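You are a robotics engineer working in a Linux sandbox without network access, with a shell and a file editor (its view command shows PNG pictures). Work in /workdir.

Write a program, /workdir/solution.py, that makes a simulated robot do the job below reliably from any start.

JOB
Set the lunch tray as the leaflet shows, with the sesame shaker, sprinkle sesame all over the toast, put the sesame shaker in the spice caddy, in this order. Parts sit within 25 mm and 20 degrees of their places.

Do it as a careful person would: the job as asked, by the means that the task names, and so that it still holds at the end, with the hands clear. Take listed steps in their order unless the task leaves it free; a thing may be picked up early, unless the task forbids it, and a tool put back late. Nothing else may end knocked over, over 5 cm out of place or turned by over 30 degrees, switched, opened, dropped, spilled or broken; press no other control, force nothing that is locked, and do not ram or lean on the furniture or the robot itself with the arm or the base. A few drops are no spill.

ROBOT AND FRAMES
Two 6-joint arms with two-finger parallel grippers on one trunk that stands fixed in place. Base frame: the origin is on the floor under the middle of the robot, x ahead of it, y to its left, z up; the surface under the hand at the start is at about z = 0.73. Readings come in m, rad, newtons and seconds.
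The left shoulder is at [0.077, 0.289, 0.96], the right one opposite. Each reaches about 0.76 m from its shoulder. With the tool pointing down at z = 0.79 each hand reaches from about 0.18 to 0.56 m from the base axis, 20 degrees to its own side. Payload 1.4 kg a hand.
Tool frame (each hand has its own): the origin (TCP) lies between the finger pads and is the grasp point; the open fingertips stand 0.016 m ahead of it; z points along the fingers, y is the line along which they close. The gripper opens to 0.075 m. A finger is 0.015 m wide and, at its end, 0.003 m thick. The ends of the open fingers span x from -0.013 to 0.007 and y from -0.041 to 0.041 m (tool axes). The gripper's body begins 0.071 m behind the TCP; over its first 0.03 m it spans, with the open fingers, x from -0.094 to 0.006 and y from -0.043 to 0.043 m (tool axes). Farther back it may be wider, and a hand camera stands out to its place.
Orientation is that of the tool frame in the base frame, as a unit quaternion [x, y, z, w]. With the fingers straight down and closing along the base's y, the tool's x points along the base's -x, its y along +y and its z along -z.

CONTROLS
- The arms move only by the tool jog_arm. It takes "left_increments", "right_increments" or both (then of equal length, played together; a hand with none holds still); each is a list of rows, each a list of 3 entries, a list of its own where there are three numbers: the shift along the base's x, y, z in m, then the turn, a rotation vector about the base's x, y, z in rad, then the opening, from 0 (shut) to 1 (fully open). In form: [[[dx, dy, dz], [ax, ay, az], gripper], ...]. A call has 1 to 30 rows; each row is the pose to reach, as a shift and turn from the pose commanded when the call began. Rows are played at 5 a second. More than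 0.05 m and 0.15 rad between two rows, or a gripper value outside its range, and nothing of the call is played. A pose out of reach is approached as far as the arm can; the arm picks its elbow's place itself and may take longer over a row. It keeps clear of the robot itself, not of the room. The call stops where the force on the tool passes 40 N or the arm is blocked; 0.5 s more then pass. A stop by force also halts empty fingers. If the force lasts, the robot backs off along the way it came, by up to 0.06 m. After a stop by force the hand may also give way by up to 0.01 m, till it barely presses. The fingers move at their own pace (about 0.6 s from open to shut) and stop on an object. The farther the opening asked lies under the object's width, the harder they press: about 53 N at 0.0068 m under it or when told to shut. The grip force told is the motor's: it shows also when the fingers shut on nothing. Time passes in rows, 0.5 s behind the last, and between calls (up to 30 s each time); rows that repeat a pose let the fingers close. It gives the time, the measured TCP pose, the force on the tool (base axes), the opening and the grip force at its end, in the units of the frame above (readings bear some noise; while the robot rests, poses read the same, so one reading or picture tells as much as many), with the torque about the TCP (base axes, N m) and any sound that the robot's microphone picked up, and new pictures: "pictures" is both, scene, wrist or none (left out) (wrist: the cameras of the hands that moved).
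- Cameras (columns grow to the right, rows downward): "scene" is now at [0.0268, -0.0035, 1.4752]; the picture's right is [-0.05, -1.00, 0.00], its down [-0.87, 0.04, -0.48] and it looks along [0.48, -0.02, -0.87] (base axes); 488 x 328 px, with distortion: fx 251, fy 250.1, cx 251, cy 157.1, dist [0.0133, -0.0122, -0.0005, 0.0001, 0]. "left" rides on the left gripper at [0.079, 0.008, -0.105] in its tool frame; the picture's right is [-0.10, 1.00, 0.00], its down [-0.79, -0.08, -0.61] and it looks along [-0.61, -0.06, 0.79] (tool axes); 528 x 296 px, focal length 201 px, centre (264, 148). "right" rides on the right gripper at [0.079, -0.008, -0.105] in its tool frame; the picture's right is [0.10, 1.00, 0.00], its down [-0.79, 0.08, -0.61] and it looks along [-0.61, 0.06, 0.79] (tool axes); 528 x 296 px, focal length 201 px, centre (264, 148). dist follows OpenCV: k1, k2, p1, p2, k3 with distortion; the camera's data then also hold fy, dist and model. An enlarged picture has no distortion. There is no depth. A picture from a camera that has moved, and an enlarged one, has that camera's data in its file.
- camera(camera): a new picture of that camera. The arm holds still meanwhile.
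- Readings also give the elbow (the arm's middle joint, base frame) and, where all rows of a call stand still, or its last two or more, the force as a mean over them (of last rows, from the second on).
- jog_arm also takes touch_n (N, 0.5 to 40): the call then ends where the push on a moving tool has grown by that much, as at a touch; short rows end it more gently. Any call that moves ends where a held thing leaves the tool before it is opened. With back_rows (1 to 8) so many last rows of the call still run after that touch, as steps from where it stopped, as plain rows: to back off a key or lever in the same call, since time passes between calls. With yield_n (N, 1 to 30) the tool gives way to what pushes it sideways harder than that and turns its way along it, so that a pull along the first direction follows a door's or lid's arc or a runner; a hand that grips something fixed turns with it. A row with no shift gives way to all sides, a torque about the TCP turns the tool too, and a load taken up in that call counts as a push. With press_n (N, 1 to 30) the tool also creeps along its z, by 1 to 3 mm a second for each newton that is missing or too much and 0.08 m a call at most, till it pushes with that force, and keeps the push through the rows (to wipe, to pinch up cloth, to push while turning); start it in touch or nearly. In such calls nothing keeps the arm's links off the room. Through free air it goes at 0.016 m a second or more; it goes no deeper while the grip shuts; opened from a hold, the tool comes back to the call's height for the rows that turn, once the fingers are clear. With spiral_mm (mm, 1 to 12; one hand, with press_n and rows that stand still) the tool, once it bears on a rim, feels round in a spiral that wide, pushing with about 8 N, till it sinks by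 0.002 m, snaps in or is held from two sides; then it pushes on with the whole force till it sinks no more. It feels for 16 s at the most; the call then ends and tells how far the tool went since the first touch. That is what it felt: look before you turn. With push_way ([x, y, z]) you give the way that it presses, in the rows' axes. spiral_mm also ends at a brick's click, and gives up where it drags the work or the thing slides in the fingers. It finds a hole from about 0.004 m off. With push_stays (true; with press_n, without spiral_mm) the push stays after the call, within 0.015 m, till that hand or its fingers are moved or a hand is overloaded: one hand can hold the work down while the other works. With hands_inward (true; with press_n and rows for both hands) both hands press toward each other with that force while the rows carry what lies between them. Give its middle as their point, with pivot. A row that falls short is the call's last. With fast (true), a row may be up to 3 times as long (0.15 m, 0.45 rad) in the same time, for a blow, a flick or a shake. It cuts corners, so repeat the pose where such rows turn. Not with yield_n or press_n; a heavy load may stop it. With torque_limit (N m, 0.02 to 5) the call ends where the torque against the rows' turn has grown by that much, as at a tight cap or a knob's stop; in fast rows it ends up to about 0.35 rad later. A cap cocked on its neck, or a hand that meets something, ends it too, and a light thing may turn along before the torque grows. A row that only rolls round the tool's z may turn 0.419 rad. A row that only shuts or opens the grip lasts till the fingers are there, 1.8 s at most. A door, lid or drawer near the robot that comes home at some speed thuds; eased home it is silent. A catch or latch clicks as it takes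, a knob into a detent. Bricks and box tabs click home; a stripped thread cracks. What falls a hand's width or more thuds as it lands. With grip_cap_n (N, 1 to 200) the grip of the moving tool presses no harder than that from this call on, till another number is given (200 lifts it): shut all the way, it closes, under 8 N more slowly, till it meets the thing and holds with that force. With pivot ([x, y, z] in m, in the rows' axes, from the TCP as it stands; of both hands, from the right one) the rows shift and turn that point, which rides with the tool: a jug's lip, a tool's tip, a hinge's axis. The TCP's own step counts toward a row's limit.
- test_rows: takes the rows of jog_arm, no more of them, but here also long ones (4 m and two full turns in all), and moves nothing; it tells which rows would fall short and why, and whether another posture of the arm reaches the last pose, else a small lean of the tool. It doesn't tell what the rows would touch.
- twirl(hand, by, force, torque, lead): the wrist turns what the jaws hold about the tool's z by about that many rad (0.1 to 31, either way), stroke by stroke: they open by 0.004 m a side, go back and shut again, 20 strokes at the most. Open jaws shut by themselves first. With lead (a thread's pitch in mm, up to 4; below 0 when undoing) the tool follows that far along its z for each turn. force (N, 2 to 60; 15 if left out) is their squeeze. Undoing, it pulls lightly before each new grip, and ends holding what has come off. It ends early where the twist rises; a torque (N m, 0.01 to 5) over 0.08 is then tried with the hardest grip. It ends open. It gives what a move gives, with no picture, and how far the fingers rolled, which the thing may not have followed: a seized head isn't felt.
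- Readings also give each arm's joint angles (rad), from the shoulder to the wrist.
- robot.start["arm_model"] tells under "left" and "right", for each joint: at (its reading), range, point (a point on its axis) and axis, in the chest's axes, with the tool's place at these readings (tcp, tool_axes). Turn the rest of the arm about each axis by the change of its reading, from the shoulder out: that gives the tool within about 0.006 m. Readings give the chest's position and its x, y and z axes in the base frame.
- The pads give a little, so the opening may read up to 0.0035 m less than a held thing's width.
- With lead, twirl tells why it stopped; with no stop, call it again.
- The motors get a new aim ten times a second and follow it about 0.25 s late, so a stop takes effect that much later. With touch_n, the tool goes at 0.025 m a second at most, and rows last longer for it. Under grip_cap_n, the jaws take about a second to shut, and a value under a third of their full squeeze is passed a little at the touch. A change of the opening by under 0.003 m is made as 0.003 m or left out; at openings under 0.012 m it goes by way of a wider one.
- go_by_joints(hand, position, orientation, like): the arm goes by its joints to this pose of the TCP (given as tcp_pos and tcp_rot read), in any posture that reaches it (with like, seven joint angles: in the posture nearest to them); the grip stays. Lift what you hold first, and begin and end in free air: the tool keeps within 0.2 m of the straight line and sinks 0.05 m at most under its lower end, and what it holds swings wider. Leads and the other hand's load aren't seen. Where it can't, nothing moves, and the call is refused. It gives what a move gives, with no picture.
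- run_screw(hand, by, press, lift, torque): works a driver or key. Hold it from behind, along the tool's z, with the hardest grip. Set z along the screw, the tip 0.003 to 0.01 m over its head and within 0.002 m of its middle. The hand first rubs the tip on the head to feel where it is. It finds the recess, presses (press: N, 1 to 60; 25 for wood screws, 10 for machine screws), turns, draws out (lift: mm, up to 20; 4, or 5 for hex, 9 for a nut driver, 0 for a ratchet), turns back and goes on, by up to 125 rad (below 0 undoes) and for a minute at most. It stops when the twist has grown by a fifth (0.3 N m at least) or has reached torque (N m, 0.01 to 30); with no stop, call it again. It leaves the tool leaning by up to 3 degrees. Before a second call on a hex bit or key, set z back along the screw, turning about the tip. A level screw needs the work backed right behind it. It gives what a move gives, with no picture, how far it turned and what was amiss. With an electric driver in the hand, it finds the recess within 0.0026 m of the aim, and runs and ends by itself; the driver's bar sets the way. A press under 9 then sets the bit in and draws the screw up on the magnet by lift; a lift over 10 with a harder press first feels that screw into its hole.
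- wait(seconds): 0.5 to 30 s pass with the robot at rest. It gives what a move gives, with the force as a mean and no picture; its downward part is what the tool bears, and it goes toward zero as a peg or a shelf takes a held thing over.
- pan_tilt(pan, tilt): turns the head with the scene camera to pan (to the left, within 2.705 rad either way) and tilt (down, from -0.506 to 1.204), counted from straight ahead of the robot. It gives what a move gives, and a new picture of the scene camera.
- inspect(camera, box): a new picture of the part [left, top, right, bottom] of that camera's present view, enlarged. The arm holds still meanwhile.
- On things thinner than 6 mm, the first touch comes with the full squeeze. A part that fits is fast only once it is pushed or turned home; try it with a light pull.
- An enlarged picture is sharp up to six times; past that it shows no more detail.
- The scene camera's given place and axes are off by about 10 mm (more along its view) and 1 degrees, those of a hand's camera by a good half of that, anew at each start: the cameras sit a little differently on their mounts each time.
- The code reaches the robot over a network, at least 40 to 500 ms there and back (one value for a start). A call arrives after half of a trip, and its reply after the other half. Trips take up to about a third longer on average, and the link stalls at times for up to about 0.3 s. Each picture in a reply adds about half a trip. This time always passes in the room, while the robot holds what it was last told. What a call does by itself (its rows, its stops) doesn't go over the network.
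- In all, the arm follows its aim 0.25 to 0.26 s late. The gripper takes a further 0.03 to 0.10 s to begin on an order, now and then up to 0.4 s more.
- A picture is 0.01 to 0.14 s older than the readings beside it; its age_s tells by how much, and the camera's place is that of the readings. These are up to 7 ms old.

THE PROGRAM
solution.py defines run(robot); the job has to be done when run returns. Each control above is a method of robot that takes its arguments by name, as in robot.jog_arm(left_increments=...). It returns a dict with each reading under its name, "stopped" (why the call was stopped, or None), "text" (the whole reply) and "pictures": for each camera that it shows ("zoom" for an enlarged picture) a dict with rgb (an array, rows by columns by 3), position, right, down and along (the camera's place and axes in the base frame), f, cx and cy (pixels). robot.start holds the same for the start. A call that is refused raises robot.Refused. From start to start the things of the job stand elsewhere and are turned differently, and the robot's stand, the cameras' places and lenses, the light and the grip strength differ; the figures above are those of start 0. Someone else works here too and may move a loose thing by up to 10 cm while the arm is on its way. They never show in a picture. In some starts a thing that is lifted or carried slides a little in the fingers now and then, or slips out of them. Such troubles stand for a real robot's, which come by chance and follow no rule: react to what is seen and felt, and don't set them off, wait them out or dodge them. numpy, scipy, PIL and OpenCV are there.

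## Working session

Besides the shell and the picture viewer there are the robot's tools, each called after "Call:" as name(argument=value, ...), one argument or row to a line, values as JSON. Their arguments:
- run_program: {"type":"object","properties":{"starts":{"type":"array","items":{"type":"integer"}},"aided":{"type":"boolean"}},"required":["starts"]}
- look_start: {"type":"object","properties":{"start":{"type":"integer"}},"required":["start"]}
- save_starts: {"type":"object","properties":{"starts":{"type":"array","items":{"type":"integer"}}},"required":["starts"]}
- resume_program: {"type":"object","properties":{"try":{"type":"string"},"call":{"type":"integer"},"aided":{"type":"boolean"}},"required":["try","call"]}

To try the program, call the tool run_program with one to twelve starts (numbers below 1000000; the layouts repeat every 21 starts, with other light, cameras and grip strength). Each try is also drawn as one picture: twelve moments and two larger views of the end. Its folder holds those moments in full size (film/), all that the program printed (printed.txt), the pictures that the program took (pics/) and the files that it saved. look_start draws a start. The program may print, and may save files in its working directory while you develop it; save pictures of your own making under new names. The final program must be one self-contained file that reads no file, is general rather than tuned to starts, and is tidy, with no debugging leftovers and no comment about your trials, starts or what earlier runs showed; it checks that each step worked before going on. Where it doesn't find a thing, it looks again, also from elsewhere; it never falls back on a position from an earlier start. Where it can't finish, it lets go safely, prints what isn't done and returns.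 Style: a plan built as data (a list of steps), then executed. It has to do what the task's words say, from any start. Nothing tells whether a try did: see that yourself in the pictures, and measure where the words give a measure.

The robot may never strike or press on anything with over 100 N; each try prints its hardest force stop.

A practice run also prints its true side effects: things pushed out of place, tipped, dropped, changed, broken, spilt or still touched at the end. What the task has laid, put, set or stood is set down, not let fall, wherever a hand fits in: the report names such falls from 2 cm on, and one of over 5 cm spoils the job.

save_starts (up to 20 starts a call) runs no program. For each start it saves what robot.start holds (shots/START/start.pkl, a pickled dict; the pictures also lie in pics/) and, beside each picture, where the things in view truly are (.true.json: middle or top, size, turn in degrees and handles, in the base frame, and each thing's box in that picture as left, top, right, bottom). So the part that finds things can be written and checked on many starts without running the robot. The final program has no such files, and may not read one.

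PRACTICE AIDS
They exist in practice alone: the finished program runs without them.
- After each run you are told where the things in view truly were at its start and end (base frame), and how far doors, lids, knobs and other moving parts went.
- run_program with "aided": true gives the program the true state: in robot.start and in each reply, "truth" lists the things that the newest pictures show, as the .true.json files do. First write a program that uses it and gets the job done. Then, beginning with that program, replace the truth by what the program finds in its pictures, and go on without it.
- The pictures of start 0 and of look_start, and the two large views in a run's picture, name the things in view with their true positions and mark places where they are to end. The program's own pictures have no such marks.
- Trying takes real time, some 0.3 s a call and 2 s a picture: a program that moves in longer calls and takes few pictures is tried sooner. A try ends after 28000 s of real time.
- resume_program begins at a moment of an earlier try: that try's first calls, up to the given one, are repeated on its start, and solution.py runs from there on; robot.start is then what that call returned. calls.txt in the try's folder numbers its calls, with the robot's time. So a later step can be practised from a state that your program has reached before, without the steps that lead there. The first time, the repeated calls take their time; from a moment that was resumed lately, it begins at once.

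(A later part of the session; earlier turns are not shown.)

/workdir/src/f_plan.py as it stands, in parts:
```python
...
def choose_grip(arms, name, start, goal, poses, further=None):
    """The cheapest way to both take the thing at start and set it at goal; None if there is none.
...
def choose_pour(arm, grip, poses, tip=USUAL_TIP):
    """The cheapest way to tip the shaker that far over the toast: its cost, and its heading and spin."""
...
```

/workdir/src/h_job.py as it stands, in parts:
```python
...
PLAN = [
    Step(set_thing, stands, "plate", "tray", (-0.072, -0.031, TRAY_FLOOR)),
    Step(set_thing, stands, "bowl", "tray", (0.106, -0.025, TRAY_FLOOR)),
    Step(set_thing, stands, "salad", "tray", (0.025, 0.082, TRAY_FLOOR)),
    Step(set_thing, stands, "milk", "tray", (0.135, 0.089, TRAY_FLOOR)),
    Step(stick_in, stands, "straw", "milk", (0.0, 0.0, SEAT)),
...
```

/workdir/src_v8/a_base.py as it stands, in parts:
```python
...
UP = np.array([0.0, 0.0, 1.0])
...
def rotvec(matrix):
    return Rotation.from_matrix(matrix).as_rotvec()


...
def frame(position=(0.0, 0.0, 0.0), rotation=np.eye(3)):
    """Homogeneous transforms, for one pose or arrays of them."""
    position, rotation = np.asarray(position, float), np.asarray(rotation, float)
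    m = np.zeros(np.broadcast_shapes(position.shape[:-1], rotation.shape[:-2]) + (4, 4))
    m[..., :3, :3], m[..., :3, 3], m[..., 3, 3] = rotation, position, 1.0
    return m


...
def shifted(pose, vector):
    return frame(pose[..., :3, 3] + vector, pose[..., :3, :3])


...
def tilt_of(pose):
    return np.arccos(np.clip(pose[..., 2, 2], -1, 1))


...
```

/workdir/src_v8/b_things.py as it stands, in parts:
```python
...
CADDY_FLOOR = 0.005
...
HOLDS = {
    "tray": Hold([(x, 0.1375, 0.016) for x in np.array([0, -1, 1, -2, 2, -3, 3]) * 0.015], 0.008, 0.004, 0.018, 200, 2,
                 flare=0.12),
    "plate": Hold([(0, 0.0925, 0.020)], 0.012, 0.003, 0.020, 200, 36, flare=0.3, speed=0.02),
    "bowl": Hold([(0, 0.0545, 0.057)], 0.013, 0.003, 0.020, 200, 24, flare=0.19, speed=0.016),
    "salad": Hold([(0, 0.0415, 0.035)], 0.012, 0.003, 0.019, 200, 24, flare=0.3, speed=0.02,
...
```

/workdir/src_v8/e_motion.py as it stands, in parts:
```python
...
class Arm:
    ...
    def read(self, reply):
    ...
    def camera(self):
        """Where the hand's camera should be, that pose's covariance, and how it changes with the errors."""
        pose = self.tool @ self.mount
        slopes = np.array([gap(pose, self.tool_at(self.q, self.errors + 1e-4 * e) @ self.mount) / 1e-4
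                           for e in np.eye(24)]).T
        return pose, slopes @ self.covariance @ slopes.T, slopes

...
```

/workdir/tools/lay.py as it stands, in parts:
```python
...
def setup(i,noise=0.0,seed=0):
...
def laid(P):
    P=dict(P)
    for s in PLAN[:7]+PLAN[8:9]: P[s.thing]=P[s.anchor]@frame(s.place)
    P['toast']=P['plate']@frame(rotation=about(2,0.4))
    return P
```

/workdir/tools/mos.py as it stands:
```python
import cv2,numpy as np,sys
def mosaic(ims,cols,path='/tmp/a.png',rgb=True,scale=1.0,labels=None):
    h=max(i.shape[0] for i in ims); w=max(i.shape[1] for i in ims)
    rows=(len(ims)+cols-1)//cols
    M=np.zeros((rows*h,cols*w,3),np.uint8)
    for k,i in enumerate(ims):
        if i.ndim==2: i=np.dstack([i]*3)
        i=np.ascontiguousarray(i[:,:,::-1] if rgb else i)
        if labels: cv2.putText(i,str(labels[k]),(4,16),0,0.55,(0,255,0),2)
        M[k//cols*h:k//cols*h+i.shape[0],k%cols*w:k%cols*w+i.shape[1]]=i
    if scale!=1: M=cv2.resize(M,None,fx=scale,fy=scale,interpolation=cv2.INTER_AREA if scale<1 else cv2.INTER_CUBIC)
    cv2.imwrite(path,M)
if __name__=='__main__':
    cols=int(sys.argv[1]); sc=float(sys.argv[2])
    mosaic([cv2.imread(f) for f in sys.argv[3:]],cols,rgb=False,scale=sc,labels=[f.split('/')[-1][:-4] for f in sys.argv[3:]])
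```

```bash
cd /workdir; ls runs/053_start1/t*.png | head -20; python3 - <<'E'
import cv2,numpy as np
d='runs/053_start1/'
a=[cv2.imread(d+f't{n}.png') for n in (417,441,464,482,636)]
a=[cv2.resize(x[40:300,40:300],None,fx=1.25,fy=1.25,interpolation=cv2.INTER_CUBIC) for x in a]
b=[cv2.resize(cv2.imread(d+f'v{n}.jpg'),(541,304)) for n in (590,640,647)]
top=np.hstack(a); bot=np.hstack(b); bot=np.pad(bot,((0,0),(0,top.shape[1]-bot.shape[1]),(0,0)))
cv2.imwrite('/tmp/a.png',np.vstack([top,bot]))
E
grep -n -A3 -B6 "^\[642\]" runs/053_start1/log.txt | cut -c1-400 | head -20; sed -n '636,650p' runs/053_start1/calls.txt | cut -c1-250
```

```text
runs/053_start1/t417.png
runs/053_start1/t441.png
runs/053_start1/t464.png
runs/053_start1/t482.png
runs/053_start1/t530.png
runs/053_start1/t544.png
runs/053_start1/t558.png
runs/053_start1/t572.png
runs/053_start1/t586.png
runs/053_start1/t600.png
runs/053_start1/t636.png
runs/053_start1/t662.png
runs/053_start1/t683.png
runs/053_start1/t703.png
runs/053_start1/t731.png
runs/053_start1/t753.png
240-[633] look l None d [ 0  0  0 -1 -1  2] tra 0.94/16 cad 1.00/36 sha 1.00/25 | shaker pos [304.8 435.5 745.7] tilt 0.4 TRUE [0.292, 0.448, 0.787] z0 0.744 tilt 0 yaw 158.0
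241-[635]   travel heights [15.7 15.7] cost 0.10
242-[636] seeds [51 76 22  5 17 49 64 24 18] n 563 on 433 
243-[637] look l None d [ 0  0  0 -2 -1  1] tra 1.00/11 cad 1.00/34 sha 1.00/26 | shaker pos [299.3 439.6 747.1] tilt 0.0 TRUE [0.287, 0.451, 0.788] z0 0.745 tilt 0 yaw 157.0
244-[639]   travel heights [17.1 12. ] cost 0.15
245-[640] look l plate d [ 0  1 -1  3  1  2] tra 0.95/37 man 0.95/22 cad 0.95/56 pla 1.00/40 sha 0.96/26 | shaker pos [325.  272.9 739.2] tilt 0.6 TRUE [0.313, 0.285, 0.781] z0 0.738 tilt 0 yaw 122.0
246:[642]   ! jog_arm stopped in row 3 (left hand): the force on the tool passed its limit at 49 N (the readings are from after the stop); the commanded pose is now the measured one stops so far: 1, the hardest at 49 N | stopped in row 3 (left hand): the force on the tool passed its limit at 49 N (the readings are from after the stop); the commanded pose is now the measured one
247:[642] TROUBLE the left arm was stopped: stopped in row 3 (left hand): the force on the tool passed its limit at 49 N (the readings are from after the stop); the commanded pose is now the measured one
248-[643]   ! jog_arm None stops so far: 1, the hardest at 49 N
249-[644]   ! jog_arm None stops so far: 1, the hardest at 49 N
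250-[645]   ! jog_arm None stops so far: 1, the hardest at 49 N
636 1252.5 s inspect
637 1252.7 s camera
638 1254.5 s jog_arm
639 1257.9 s jog_arm
640 1258.0 s camera
641 1263.8 s jog_arm
642 1264.8 s jog_arm
643 1269.8 s jog_arm
644 1275.0 s jog_arm
645 1278.4 s jog_arm
646 1282.2 s jog_arm
647 1282.3 s camera
648 1285.5 s jog_arm
649 1287.1 s jog_arm
650 1288.7 s jog_arm
```

View /tmp/a.png

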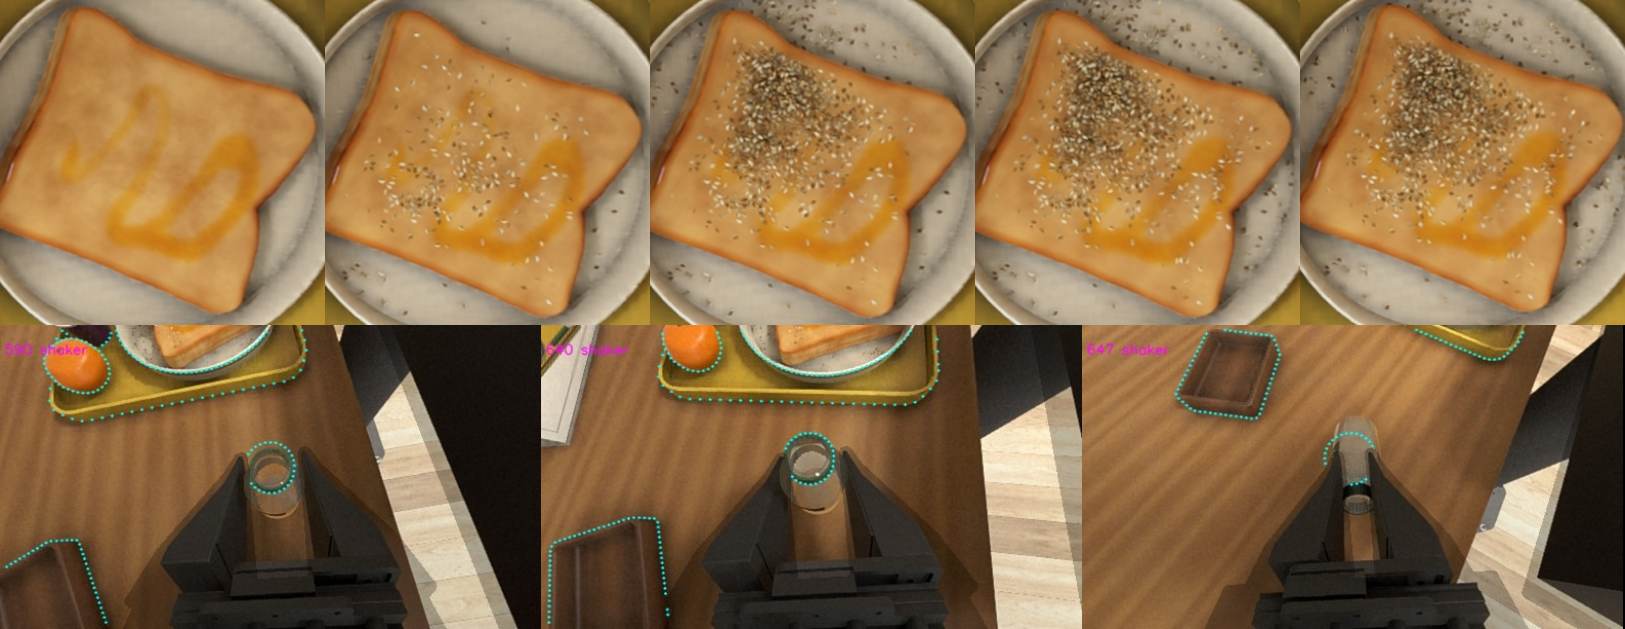

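```bash
cd /workdir; python3 - <<'E'
import cv2,numpy as np,glob
ims=[]
for r in ('050','052','053'):
  for d in sorted(glob.glob(f'runs/{r}_start*')):
    T=sorted(glob.glob(d+'/t[0-9]*.png'),key=lambda f:int(f.split('/t')[-1][:-4]))
    if not T: continue
    im=cv2.imread(T[-1])[47:287,47:287].copy()
    cv2.putText(im,d[5:].replace('_start','.')+' n%d'%(len(T)-1),(2,14),0,0.5,(255,0,255),2); ims.append(im)
while len(ims)%6: ims.append(ims[0]*0)
cv2.imwrite('/tmp/a.png',np.vstack([np.hstack(ims[i:i+6]) for i in range(0,len(ims),6)]))
E
```

```text
(no output)
```

View /tmp/a.png

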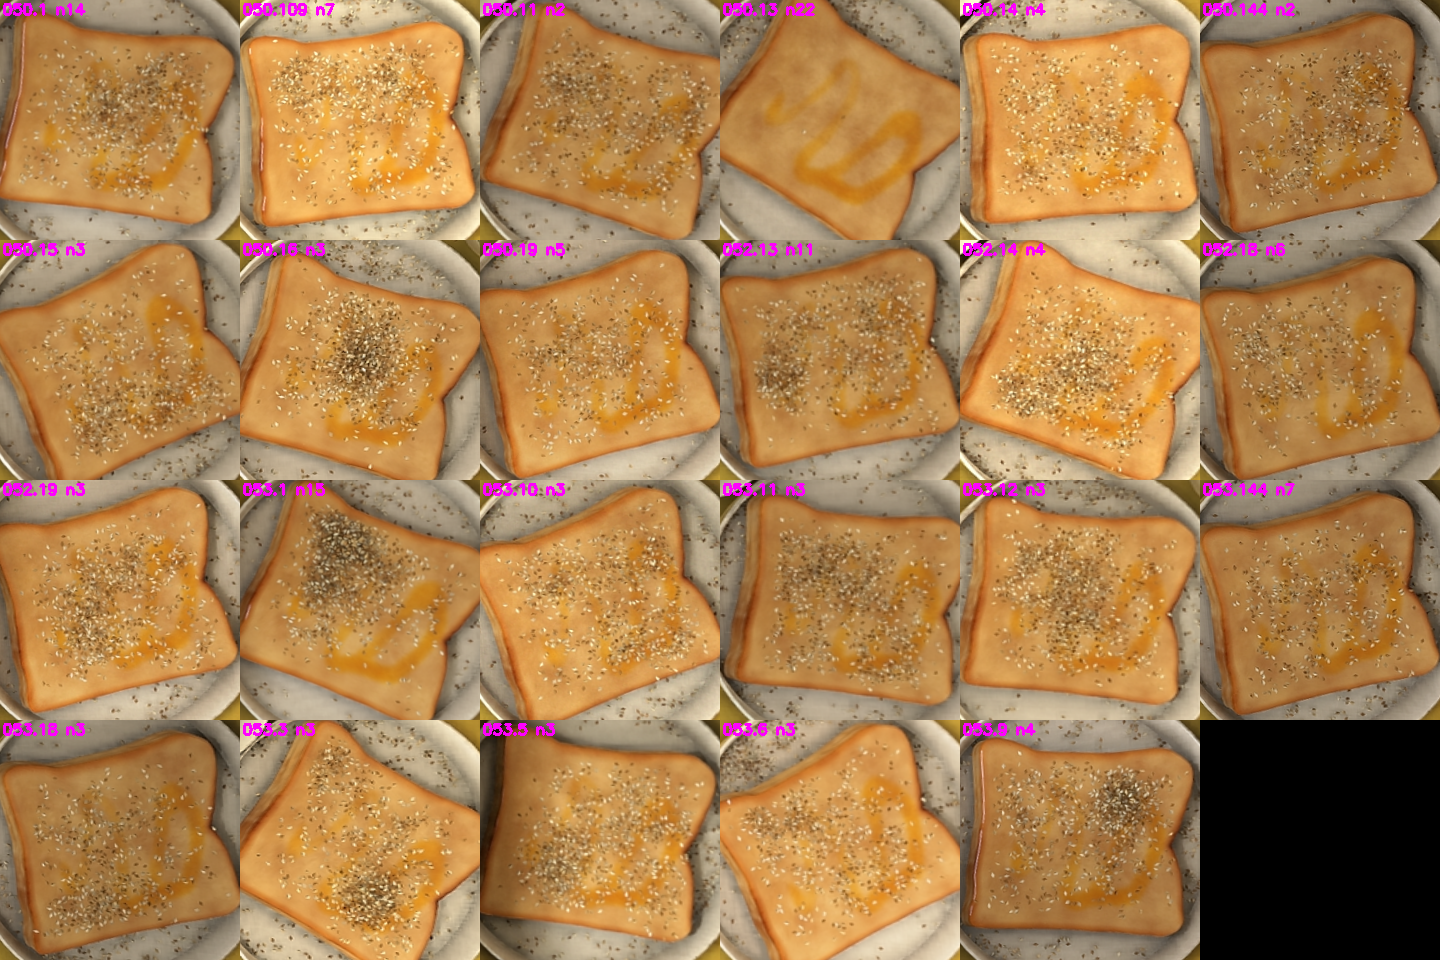

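```bash
cd /workdir; for r in 053_start3 053_start9 050_start16 052_start13 053_start144 053_start10 053_start12 053_start5 053_start11; do echo == $r; grep -E "TAKE shaker|seeds|dose|FIRM|TROUBLE the sh" runs/$r/log.txt | sed -E 's/ +/ /g; s/mouth.*//; s/cock.*//' | cut -c1-130; done
```

```text
== 053_start3
[359] TAKE shaker left tilt 56 at [-2.1 0.6 52.3] 
[375] seeds [0 0 0 0 0 0 0 0 0] n 51 on 9 
[395] dose spots [0 1 2 3 4] tips [121. 122.2 123.4 124.6 125.8] way [ 60. 350.] 
[398] seeds [10 0 3 1 8 4 1 2 8] n 123 on 65 
[417] dose spots [1 2 3 6 7] tips [127. 128.2 129.4 130.6 131.8] way [250. 40.] 
[421] seeds [31 51 18 3 15 23 28 13 16] n 390 on 274 
[436] dose spots [3 4 7] tips [133. 133.2 133.2] way [250. 40.] 
[439] seeds [45 46 16 76 17 26 24 43 43] n 653 on 497 
== 053_start9
[432] TAKE shaker left tilt 24 at [-1.7 0.4 53.4] 
[464] TAKE shaker left tilt 52 at [ 0. 1. 54.] 
[479] seeds [0 0 0 0 0 0 0 0 0] n 101 on 5 
[498] dose spots [0 1 2 3 4] tips [121. 122.2 123.4 124.6 125.8] way [170. 80.] 
[501] seeds [ 4 3 0 0 23 12 0 3 11] n 203 on 87 
[520] dose spots [1 2 3 6 7] tips [127. 128.2 129.4 130.6 131.8] way [170. 80.] 
[523] seeds [18 47 8 2 22 34 27 14 11] n 419 on 274 
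[540] dose spots [2 3 7 8] tips [133. 134.2 135.4 136.6] way [180. 100.] 
[543] seeds [38 49 73 12 26 41 46 51 26] n 696 on 497 
[554] dose spots [3] tips [136.8] way [180. 100.] 
[557] seeds [39 51 72 12 26 42 48 50 24] n 708 on 504 
== 050_start16
[347] TAKE shaker left tilt 56 at [-1.9 1.1 52.3] 
[361] seeds [0 0 0 0 0 0 0 0 0] n 41 on 5 
[378] dose spots [0 1 2 3 4] tips [121. 122.2 123.4 124.6 125.8] way [230. 50.] 
[381] seeds [ 1 10 0 0 2 3 1 1 0] n 100 on 33 
[398] dose spots [0 2 3 4 6] tips [127. 128.2 129.4 130.6 131.8] way [230. 50.] 
[402] seeds [97 24 30 23 6 16 64 29 27] n 585 on 437 
[412] dose spots [4] tips [132.] way [230. 50.] 
[416] seeds [100 24 26 32 27 31 54 36 38] n 666 on 531 
== 052_start13
[351] TAKE shaker left tilt 56 at [-2.1 0.6 52.3] 
[371] seeds [0 0 0 0 0 0 0 0 0] n 35 on 1 
[390] dose spots [0 1 2 3 4] tips [121. 122.2 123.4 124.6 125.8] way [220. 20.] 
[393] seeds [1 0 1 2 0 0 0 0 1] n 40 on 10 
[412] dose spots [0 1 2 3 4] tips [127. 128.2 129.4 130.6 131.8] way [220. 20.] 
[415] seeds [27 4 16 26 4 10 7 59 24] n 273 on 225 
[432] dose spots [1 4 5 6] tips [133. 134. 135.1 136.1] way [60. 0.] 
[435] seeds [28 16 11 26 9 25 11 54 26] n 403 on 281 
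[436] NOT FIRM
[455] TAKE shaker left tilt 52 at [-0.5 0.8 54. ] 
[470] seeds [29 18 19 24 7 28 7 54 24] n 388 on 291 
[483] dose spots [4 6] tips [127. 128.2] way [180. 50.] 
[486] seeds [29 19 20 25 11 27 8 57 24] n 412 on 298 
[487] NOT FIRM
[504] TAKE shaker left tilt 52 at [-0.5 0.8 54. ] 
[517] seeds [30 19 13 27 10 26 8 56 23] n 388 on 284 
[532] dose spots [2 4 6] tips [127.1 128.3 129.5] way [180. 50.] 
[535] seeds [27 17 22 32 10 26 6 64 23] n 422 on 310 
[548] dose spots [4 6] tips [130.7 131.9] way [180. 50.] 
[551] seeds [30 16 19 30 13 29 7 62 27] n 433 on 320 
[569] TAKE shaker left tilt 52 at [-0.5 0.8 54. ] 
[581] seeds [32 23 17 26 10 25 8 63 28] n 412 on 304 
[594] dose spots [4 6] tips [127.6 128.8] way [180. 50.] 
[597] seeds [33 22 17 29 13 31 13 65 31] n 456 on 336 
[611] dose spots [4 6] tips [130. 131.2] way [180. 50.] 
[614] seeds [38 25 17 28 48 45 12 58 37] n 550 on 422 
[615] NOT FIRM
== 053_start144
[463] TAKE shaker left tilt 56 at [-2.2 0. 52.3] 
[476] seeds [0 0 0 0 0 0 0 0 0] n 59 on 7 
[495] dose spots [0 1 2 3 4] tips [121. 122.2 123.4 124.6 125.8] way [80. 0.] 
[498] seeds [0 0 0 0 0 0 0 0 0] n 74 on 7 
[517] dose spots [0 1 2 3 4] tips [127. 128.2 129.4 130.6 131.8] way [80. 0.] 
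[520] seeds [14 4 2 5 6 10 1 13 5] n 163 on 80 
[540] dose spots [1 2 3 6 8] tips [133. 134.2 135.4 136.6 136.8] way [80. 0.] 
[543] seeds [31 25 26 16 7 13 22 39 10] n 417 on 273 
[563] TAKE shaker left tilt 56 at [-1.9 1.1 52.3] 
[578] seeds [28 26 23 19 8 14 22 40 11] n 420 on 266 
[593] dose spots [4 5 8] tips [126.5 127.7 128.9] way [80. 30.] 
[596] seeds [33 24 28 16 11 23 28 40 23] n 491 on 329 
[607] dose spots [4] tips [130.1] way [80. 30.] 
[610] seeds [34 25 27 16 10 24 26 40 22] n 485 on 328 
[621] dose spots [4] tips [131.3] way [80. 30.] 
[624] seeds [39 24 27 17 15 39 24 43 26] n 533 on 367 
[625] NOT FIRM
== 053_start10
[633] TAKE shaker left tilt 56 at [-1.9 1.1 52.3] 
[651] seeds [0 0 0 0 0 0 0 0 0] n 38 on 5 
[671] dose spots [0 1 2 3 4] tips [121. 122.2 123.4 124.6 125.8] way [70. 20.] 
[674] seeds [11 4 0 11 10 17 0 7 16] n 156 on 113 
[693] dose spots [1 2 4 6 7] tips [127. 128.2 129.4 130.6 131.8] way [70. 20.] 
[697] seeds [29 50 22 11 30 39 44 19 23] n 498 on 388 
[709] dose spots [3] tips [133.] way [70. 20.] 
[712] seeds [37 53 20 34 35 42 49 33 37] n 601 on 471 
== 053_start12
[467] TAKE shaker left tilt 56 at [-1.1 1.9 52.3] 
[482] seeds [0 0 0 0 0 0 0 0 0] n 27 on 3 
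[503] dose spots [0 1 2 3 4] tips [121. 122.2 123.4 124.6 125.8] way [70. 60.] 
[507] seeds [ 8 0 9 20 8 6 2 14 7] n 164 on 110 
[526] dose spots [0 1 5 6 8] tips [127. 128.2 129.4 130.6 131.8] way [240. 80.] 
[529] seeds [65 32 15 22 19 48 40 22 39] n 521 on 420 
[540] dose spots [2] tips [133.] way [240. 80.] 
[543] seeds [65 34 16 22 21 55 50 26 40] n 564 on 438 
== 053_start5
[402] TAKE shaker left tilt 56 at [-2.2 0. 52.3] 
[417] seeds [0 0 0 0 0 0 0 0 0] n 67 on 3 
[436] dose spots [0 1 2 3 4] tips [121. 122.2 123.4 124.6 125.8] way [ 60. 350.] 
[440] seeds [ 8 1 3 4 43 9 0 7 21] n 241 on 141 
[459] dose spots [1 2 3 6 7] tips [127. 128.2 129.4 130.6 131.8] way [ 60. 350.] 
[462] seeds [23 7 24 25 38 15 12 33 25] n 445 on 305 
[477] dose spots [1 5 6] tips [133. 134.2 135.4] way [70. 0.] 
[480] seeds [43 13 28 34 38 36 27 42 32] n 555 on 422 
[481] NOT FIRM
== 053_start11
[384] TAKE shaker left tilt 56 at [-1.9 1.1 52.3] 
[398] seeds [0 0 0 0 0 0 0 0 0] n 41 on 5 
[417] dose spots [0 1 2 3 4] tips [121. 122.2 123.4 124.6 125.8] way [60. 10.] 
[420] seeds [ 7 2 0 1 16 11 3 5 10] n 120 on 76 
[439] dose spots [1 2 3 6 7] tips [127. 128.2 129.4 130.6 131.8] way [60. 10.] 
[442] seeds [39 27 19 5 22 39 40 26 16] n 415 on 325 
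[453] dose spots [3] tips [133.] way [60. 10.] 
[456] seeds [51 24 21 46 21 34 38 38 31] n 548 on 432 
```

```bash
cd /workdir; cp solution.py /tmp/sol053.py; cat > solution.py <<'E'
import cv2, numpy as np
def run(robot):
    s=robot.start
    print({k:s[k] for k in s if k.startswith('left_')})
    for cam in ('scene','left'):
        r=robot.camera(camera=cam); cv2.imwrite(cam+'.png',r['pictures'][cam]['rgb'][...,::-1])
        print([t for t in r['truth'] if 'shaker' in t['name']])
    r=robot.inspect(camera='scene',box=[20,90,240,238]); cv2.imwrite('zoom.png',r['pictures']['zoom']['rgb'][...,::-1])
E
```

```text
(no output)
```

Call:
resume_program(
  try="053_start1",
  call=641,
  aided=true,
)

```text
start 1: the program ran to its end; ended at 1264 s after 3 calls; force stops 0; side effects: ln shaker is still touched; ln shaker does not stay where it was left; picture: runs/054_start1/film.png
truly, at the start (base frame, m): lunch tray middle [0.356, 0.016, 0.738], turned 91.0 degrees; toast plate middle [0.295, 0.332, 0.74], turned -84.0 degrees; goulash bowl middle [0.277, -0.272, 0.758], turned 10.0 degrees; sprout salad dish middle [0.424, -0.232, 0.747], turned -94.0 degrees; small milk pack middle [0.283, -0.538, 0.766], turned -42.0 degrees; mandarin middle [0.266, -0.457, 0.75], turned 178.0 degrees; grape jelly cup middle [0.625, -0.389, 0.747], turned 27.0 degrees; school spoon middle [0.463, -0.371, 0.746], turned -95.0 degrees; drinking straw middle [0.603, -0.226, 0.797], turned -68.0 degrees; sesame shaker middle [0.517, 0.245, 0.773], turned -145.0 degrees; honey toast middle [0.296, 0.332, 0.743]; caddy top [0.478, 0.384, 0.735], turned -67.0 degrees; spice caddy middle [0.478, 0.384, 0.741], turned -67.0 degrees; spoon rest middle [0.463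, -0.364, 0.736], turned -95.0 degrees; school lunch leaflet middle [0.71, 0.065, 0.863], turned -81.0 degrees; straw holder middle [0.603, -0.226, 0.747], turned -68.0 degrees
truly, at the end (base frame, m): lunch tray middle [0.356, 0.016, 0.738], turned 91.0 degrees; toast plate middle [0.323, 0.087, 0.744], turned -66.0 degrees; goulash bowl middle [0.333, -0.09, 0.762], turned 13.0 degrees; sprout salad dish middle [0.44, -0.008, 0.751], turned -98.0 degrees; small milk pack middle [0.45, -0.116, 0.77], turned 1.0 degrees; mandarin middle [0.454, 0.148, 0.754], turned 179.0 degrees; grape jelly cup middle [0.455, 0.082, 0.751], turned 58.0 degrees; school spoon middle [0.251, -0.074, 0.738], turned -90.0 degrees; drinking straw middle [0.451, -0.115, 0.799], turned -59.0 degrees; sesame shaker middle [0.317, 0.249, 0.776], turned 64.0 degrees; honey toast middle [0.322, 0.087, 0.747]; spice caddy middle [0.478, 0.384, 0.741], turned -67.0 degrees; school lunch leaflet middle [0.71, 0.065, 0.863], turned -81.0 degrees
{'left_tcp_pos': [0.2995, 0.2314, 0.8071], 'left_tcp_rot': [-0.353, 0.931, -0.078, -0.056], 'left_force': [-2.5, 2.2, 24.1], 'left_ft_torque': [0.18, -0.08, 0.09], 'left_width': 0.0242, 'left_grip_force': 50.7, 'left_joint angles': [0.033, 0.312, 0.0, 2.258, 0.616, 1.382, 0.752], 'left_elbow': [0.161, 0.2971, 1.211]}
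[{'name': 'sesame shaker', 'centre': [0.317, 0.249, 0.776], 'size': [0.042, 0.042, 0.086], 'yaw': 64.0, 'tilt': 9, 'foot_top_z': [0.73, 0.822]}]
[{'name': 'sesame shaker', 'centre': [0.317, 0.249, 0.776], 'size': [0.042, 0.042, 0.086], 'yaw': 64.0, 'tilt': 9, 'foot_top_z': [0.73, 0.822]}]
```

```bash
cd /workdir; python3 tools/mos.py 2 1.2 runs/054_start1/zoom.png runs/054_start1/left.png; grep -E "^\[(64[0-2]|590|609)\]" runs/053_start1/log.txt | cut -c1-120
```

```text
[590] look l plate d [ 1  0  0  0 -1  3] tra 0.97/33 jel 0.00/6 man 1.00/36 cad 0.91/33 pla 1.00/36 sha 0.52/25 | shaker
[609]   reach err [ -3.1   2.2  -6.1  31.4  18.6 -10.7] F [-1.7  2.2 16.1]
[640] look l plate d [ 0  1 -1  3  1  2] tra 0.95/37 man 0.95/22 cad 0.95/56 pla 1.00/40 sha 0.96/26 | shaker pos [325. 
[642]   ! jog_arm stopped in row 3 (left hand): the force on the tool passed its limit at 49 N (the readings are from af
[642] TROUBLE the left arm was stopped: stopped in row 3 (left hand): the force on the tool passed its limit at 49 N (th
```

View /tmp/a.png

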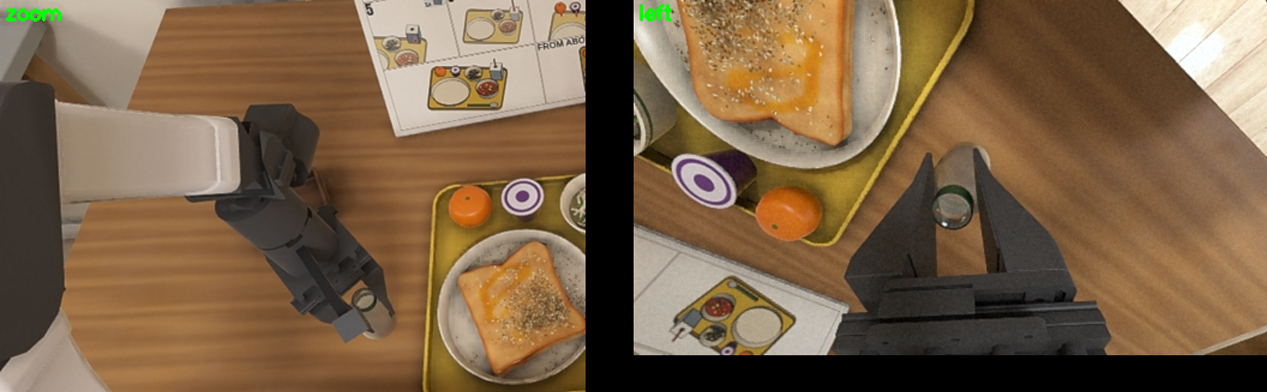

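```bash
cd /workdir; cp /tmp/sol053.py solution.py; cat > /tmp/l3.py <<'E'
exec(open('/workdir/tools/lay.py').read())
P,arms=setup(6,1.0,6)
for st in PLAN[:2]: P[st.thing]=P['tray']@frame(st.place)
P['toast']=P['plate']
h=HOLDS['salad']; goal=P['tray']@frame(PLAN[2].place); s0=P['salad']
for seed in range(4):
  arms=setup(6,1.0,seed)[1]
  for ask in ((0,-.45,-.6,-.75),(0,-.45,-.6,-.75,-.9)):
    HOLDS['salad']=h._replace(askew=tuple((a,0,0) for a in ask)); s=''
    for dx in (0,0.01,0.02,0.03,0.04):
        P['salad']=shifted(s0,[dx,0,0]); c=choose_grip(arms,'salad',P['salad'],goal,P)
        s+=' %s'%('%.2f'%np.linalg.norm(rotvec(c.cock[:3,:3])) if c else 'NO')
    print(seed,len(ask),s,flush=True)
E
timeout 280 python3 /tmp/l3.py > /tmp/k1.txt 2>&1 &
cat > /tmp/l4.py <<'E'
exec(open('/workdir/tools/lay.py').read())
h=HOLDS['shaker']
for i in range(0,20,1):
    P,arms=setup(i,1.0,i); P=laid(P); cad=P['caddy']@frame(CADDY_FLOOR*UP); s=''
    for z in (0.052,0.044,0.038):
        HOLDS['shaker']=h._replace(points=[(0,0,z)])
        c=choose_grip(arms,'shaker',P['shaker'],cad,P,lambda a,g: choose_pour(a,g,P)[0])
        s+='  %s'%('%.1f/%.0f'%(c.cost,180-np.degrees(tilt_of(c.grip))) if c else 'NO')
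    print(i,s,flush=True)
E
timeout 500 python3 /tmp/l4.py; wait; cat /tmp/k1.txt; grep -B8 -A2 "out of reach" runs/053_start5/log.txt | cut -c1-330 | grep -v MOVED
```

```text
0   4.3/56  4.8/56  6.5/56
1   4.8/56  5.1/56  6.6/52
2   4.7/56  4.8/56  6.2/52
3   4.4/52  4.6/47  5.1/47
4   4.9/56  4.7/56  6.4/56
5   4.8/56  5.3/56  7.0/56
6   4.5/56  4.9/56  6.7/56
7   4.9/56  4.9/56  6.6/56
8   4.7/56  4.9/56  6.9/56
9   NO  NO  NO
10   4.4/56  4.9/56  6.7/56
11   4.9/52  5.1/47  5.6/47
12   5.2/56  5.0/56  6.9/56
13   4.7/56  4.8/56  6.7/56
14   5.1/47  5.6/52  6.0/47
15   4.8/56  5.0/56  6.9/56
16   5.9/56  NO  7.5/56
17   4.8/56  4.7/56  6.5/56
18   4.6/56  4.4/56  6.1/56
19   4.7/56  5.0/56  6.6/56
0 4  0.75 0.75 0.75 NO NO
0 5  0.75 0.75 0.75 NO NO
1 4  0.75 NO NO NO NO
1 5  0.75 NO NO NO NO
2 4  0.75 0.75 NO NO NO
2 5  0.75 0.75 NO NO NO
3 4  0.75 0.75 NO NO NO
3 5  0.75 0.75 NO NO NO
[66] scan missing  tra0.89 lea0.99 pla0.86 toa0.59 bow0.71 mil0.91 jel0.73 man0.86 sal0.96 spo1.00 str0.86 sha0.62 cad0.73
[66] TAKE bowl right tilt 11 at [-39.6 -38.2  59.9] cock [0.0, 0.0, 0.0] cost 0.4 cpu 7
[68] look r bowl d [  5   3   1  15 -24  -9] bow 0.97/65 mil 1.00/70 jel 0.72/36 sal 0.50/12 spo 0.88/50 | bowl pos [ 246.8 -490.9  730. ] tilt 0.0 TRUE [0.229, -0.494, 0.758] z0 0.73 tilt 0 yaw 50.0
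[69]   reach err [-0.6 -2.2 -1.2 -1.6 -2.6 -3.4] F [0.1 0.1 0.2]
[70] look r bowl d [ 0  0  1  1 -1  1] bow 0.97/39 mil 0.98/62 jel 0.55/22 spo 0.93/15 | bowl pos [ 246.2 -491.4  729.9] tilt 0.0 TRUE [0.229, -0.494, 0.758] z0 0.73 tilt 0 yaw 50.0
[73]   fingers 0.000 width 0.0046 grip 59.0 F [-1.  -0.6  3.9]
[76] look r None d [-1 -1  0 -3  3  1] mil 0.95/42 jel 0.33/9 spo 1.00/15 bow 1.00/39 | bowl pos [ 245.4 -496.3  740.6] tilt 1.0 TRUE [0.229, -0.498, 0.768] z0 0.738 tilt 1 yaw 46.0
[78] look r None d [ 0  0  0 -1  0 -2] mil 0.96/48 jel 0.57/14 spo 0.93/15 bow 1.00/39 | bowl pos [ 246.6 -493.3  740.8] tilt 0.7 TRUE [0.229, -0.496, 0.769] z0 0.74 tilt 1 yaw 47.0
[80]   ! jog_arm None right hand out of reach, approached as far as the arm can: row 14 (row 14: the arm would meet the robot's body; short by 0.012 m and 0.0 rad)
[80] TROUBLE the right arm was stopped: out of reach
[82]   travel heights [42. 12.] cost 0.23
[88] scan missing  tra0.89 lea0.99 pla0.86 toa0.60 mil0.89 jel0.73 man0.86 sal0.96 spo1.00 str0.86 sha0.64 cad0.72
--
[357]   reach err [  1.5  -1.3  -1.1  -2.5 -14.5   1.9] F [-10.3   2.9   6.7]
[358]   ! jog_arm None left hand out of reach, approached as far as the arm can: row 1 (row 1: the arm can't take that pose from this posture; short by 0.0 m and 0.052 rad)
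[358] TROUBLE the left arm was stopped: out of reach
[366] sticks_out True
```

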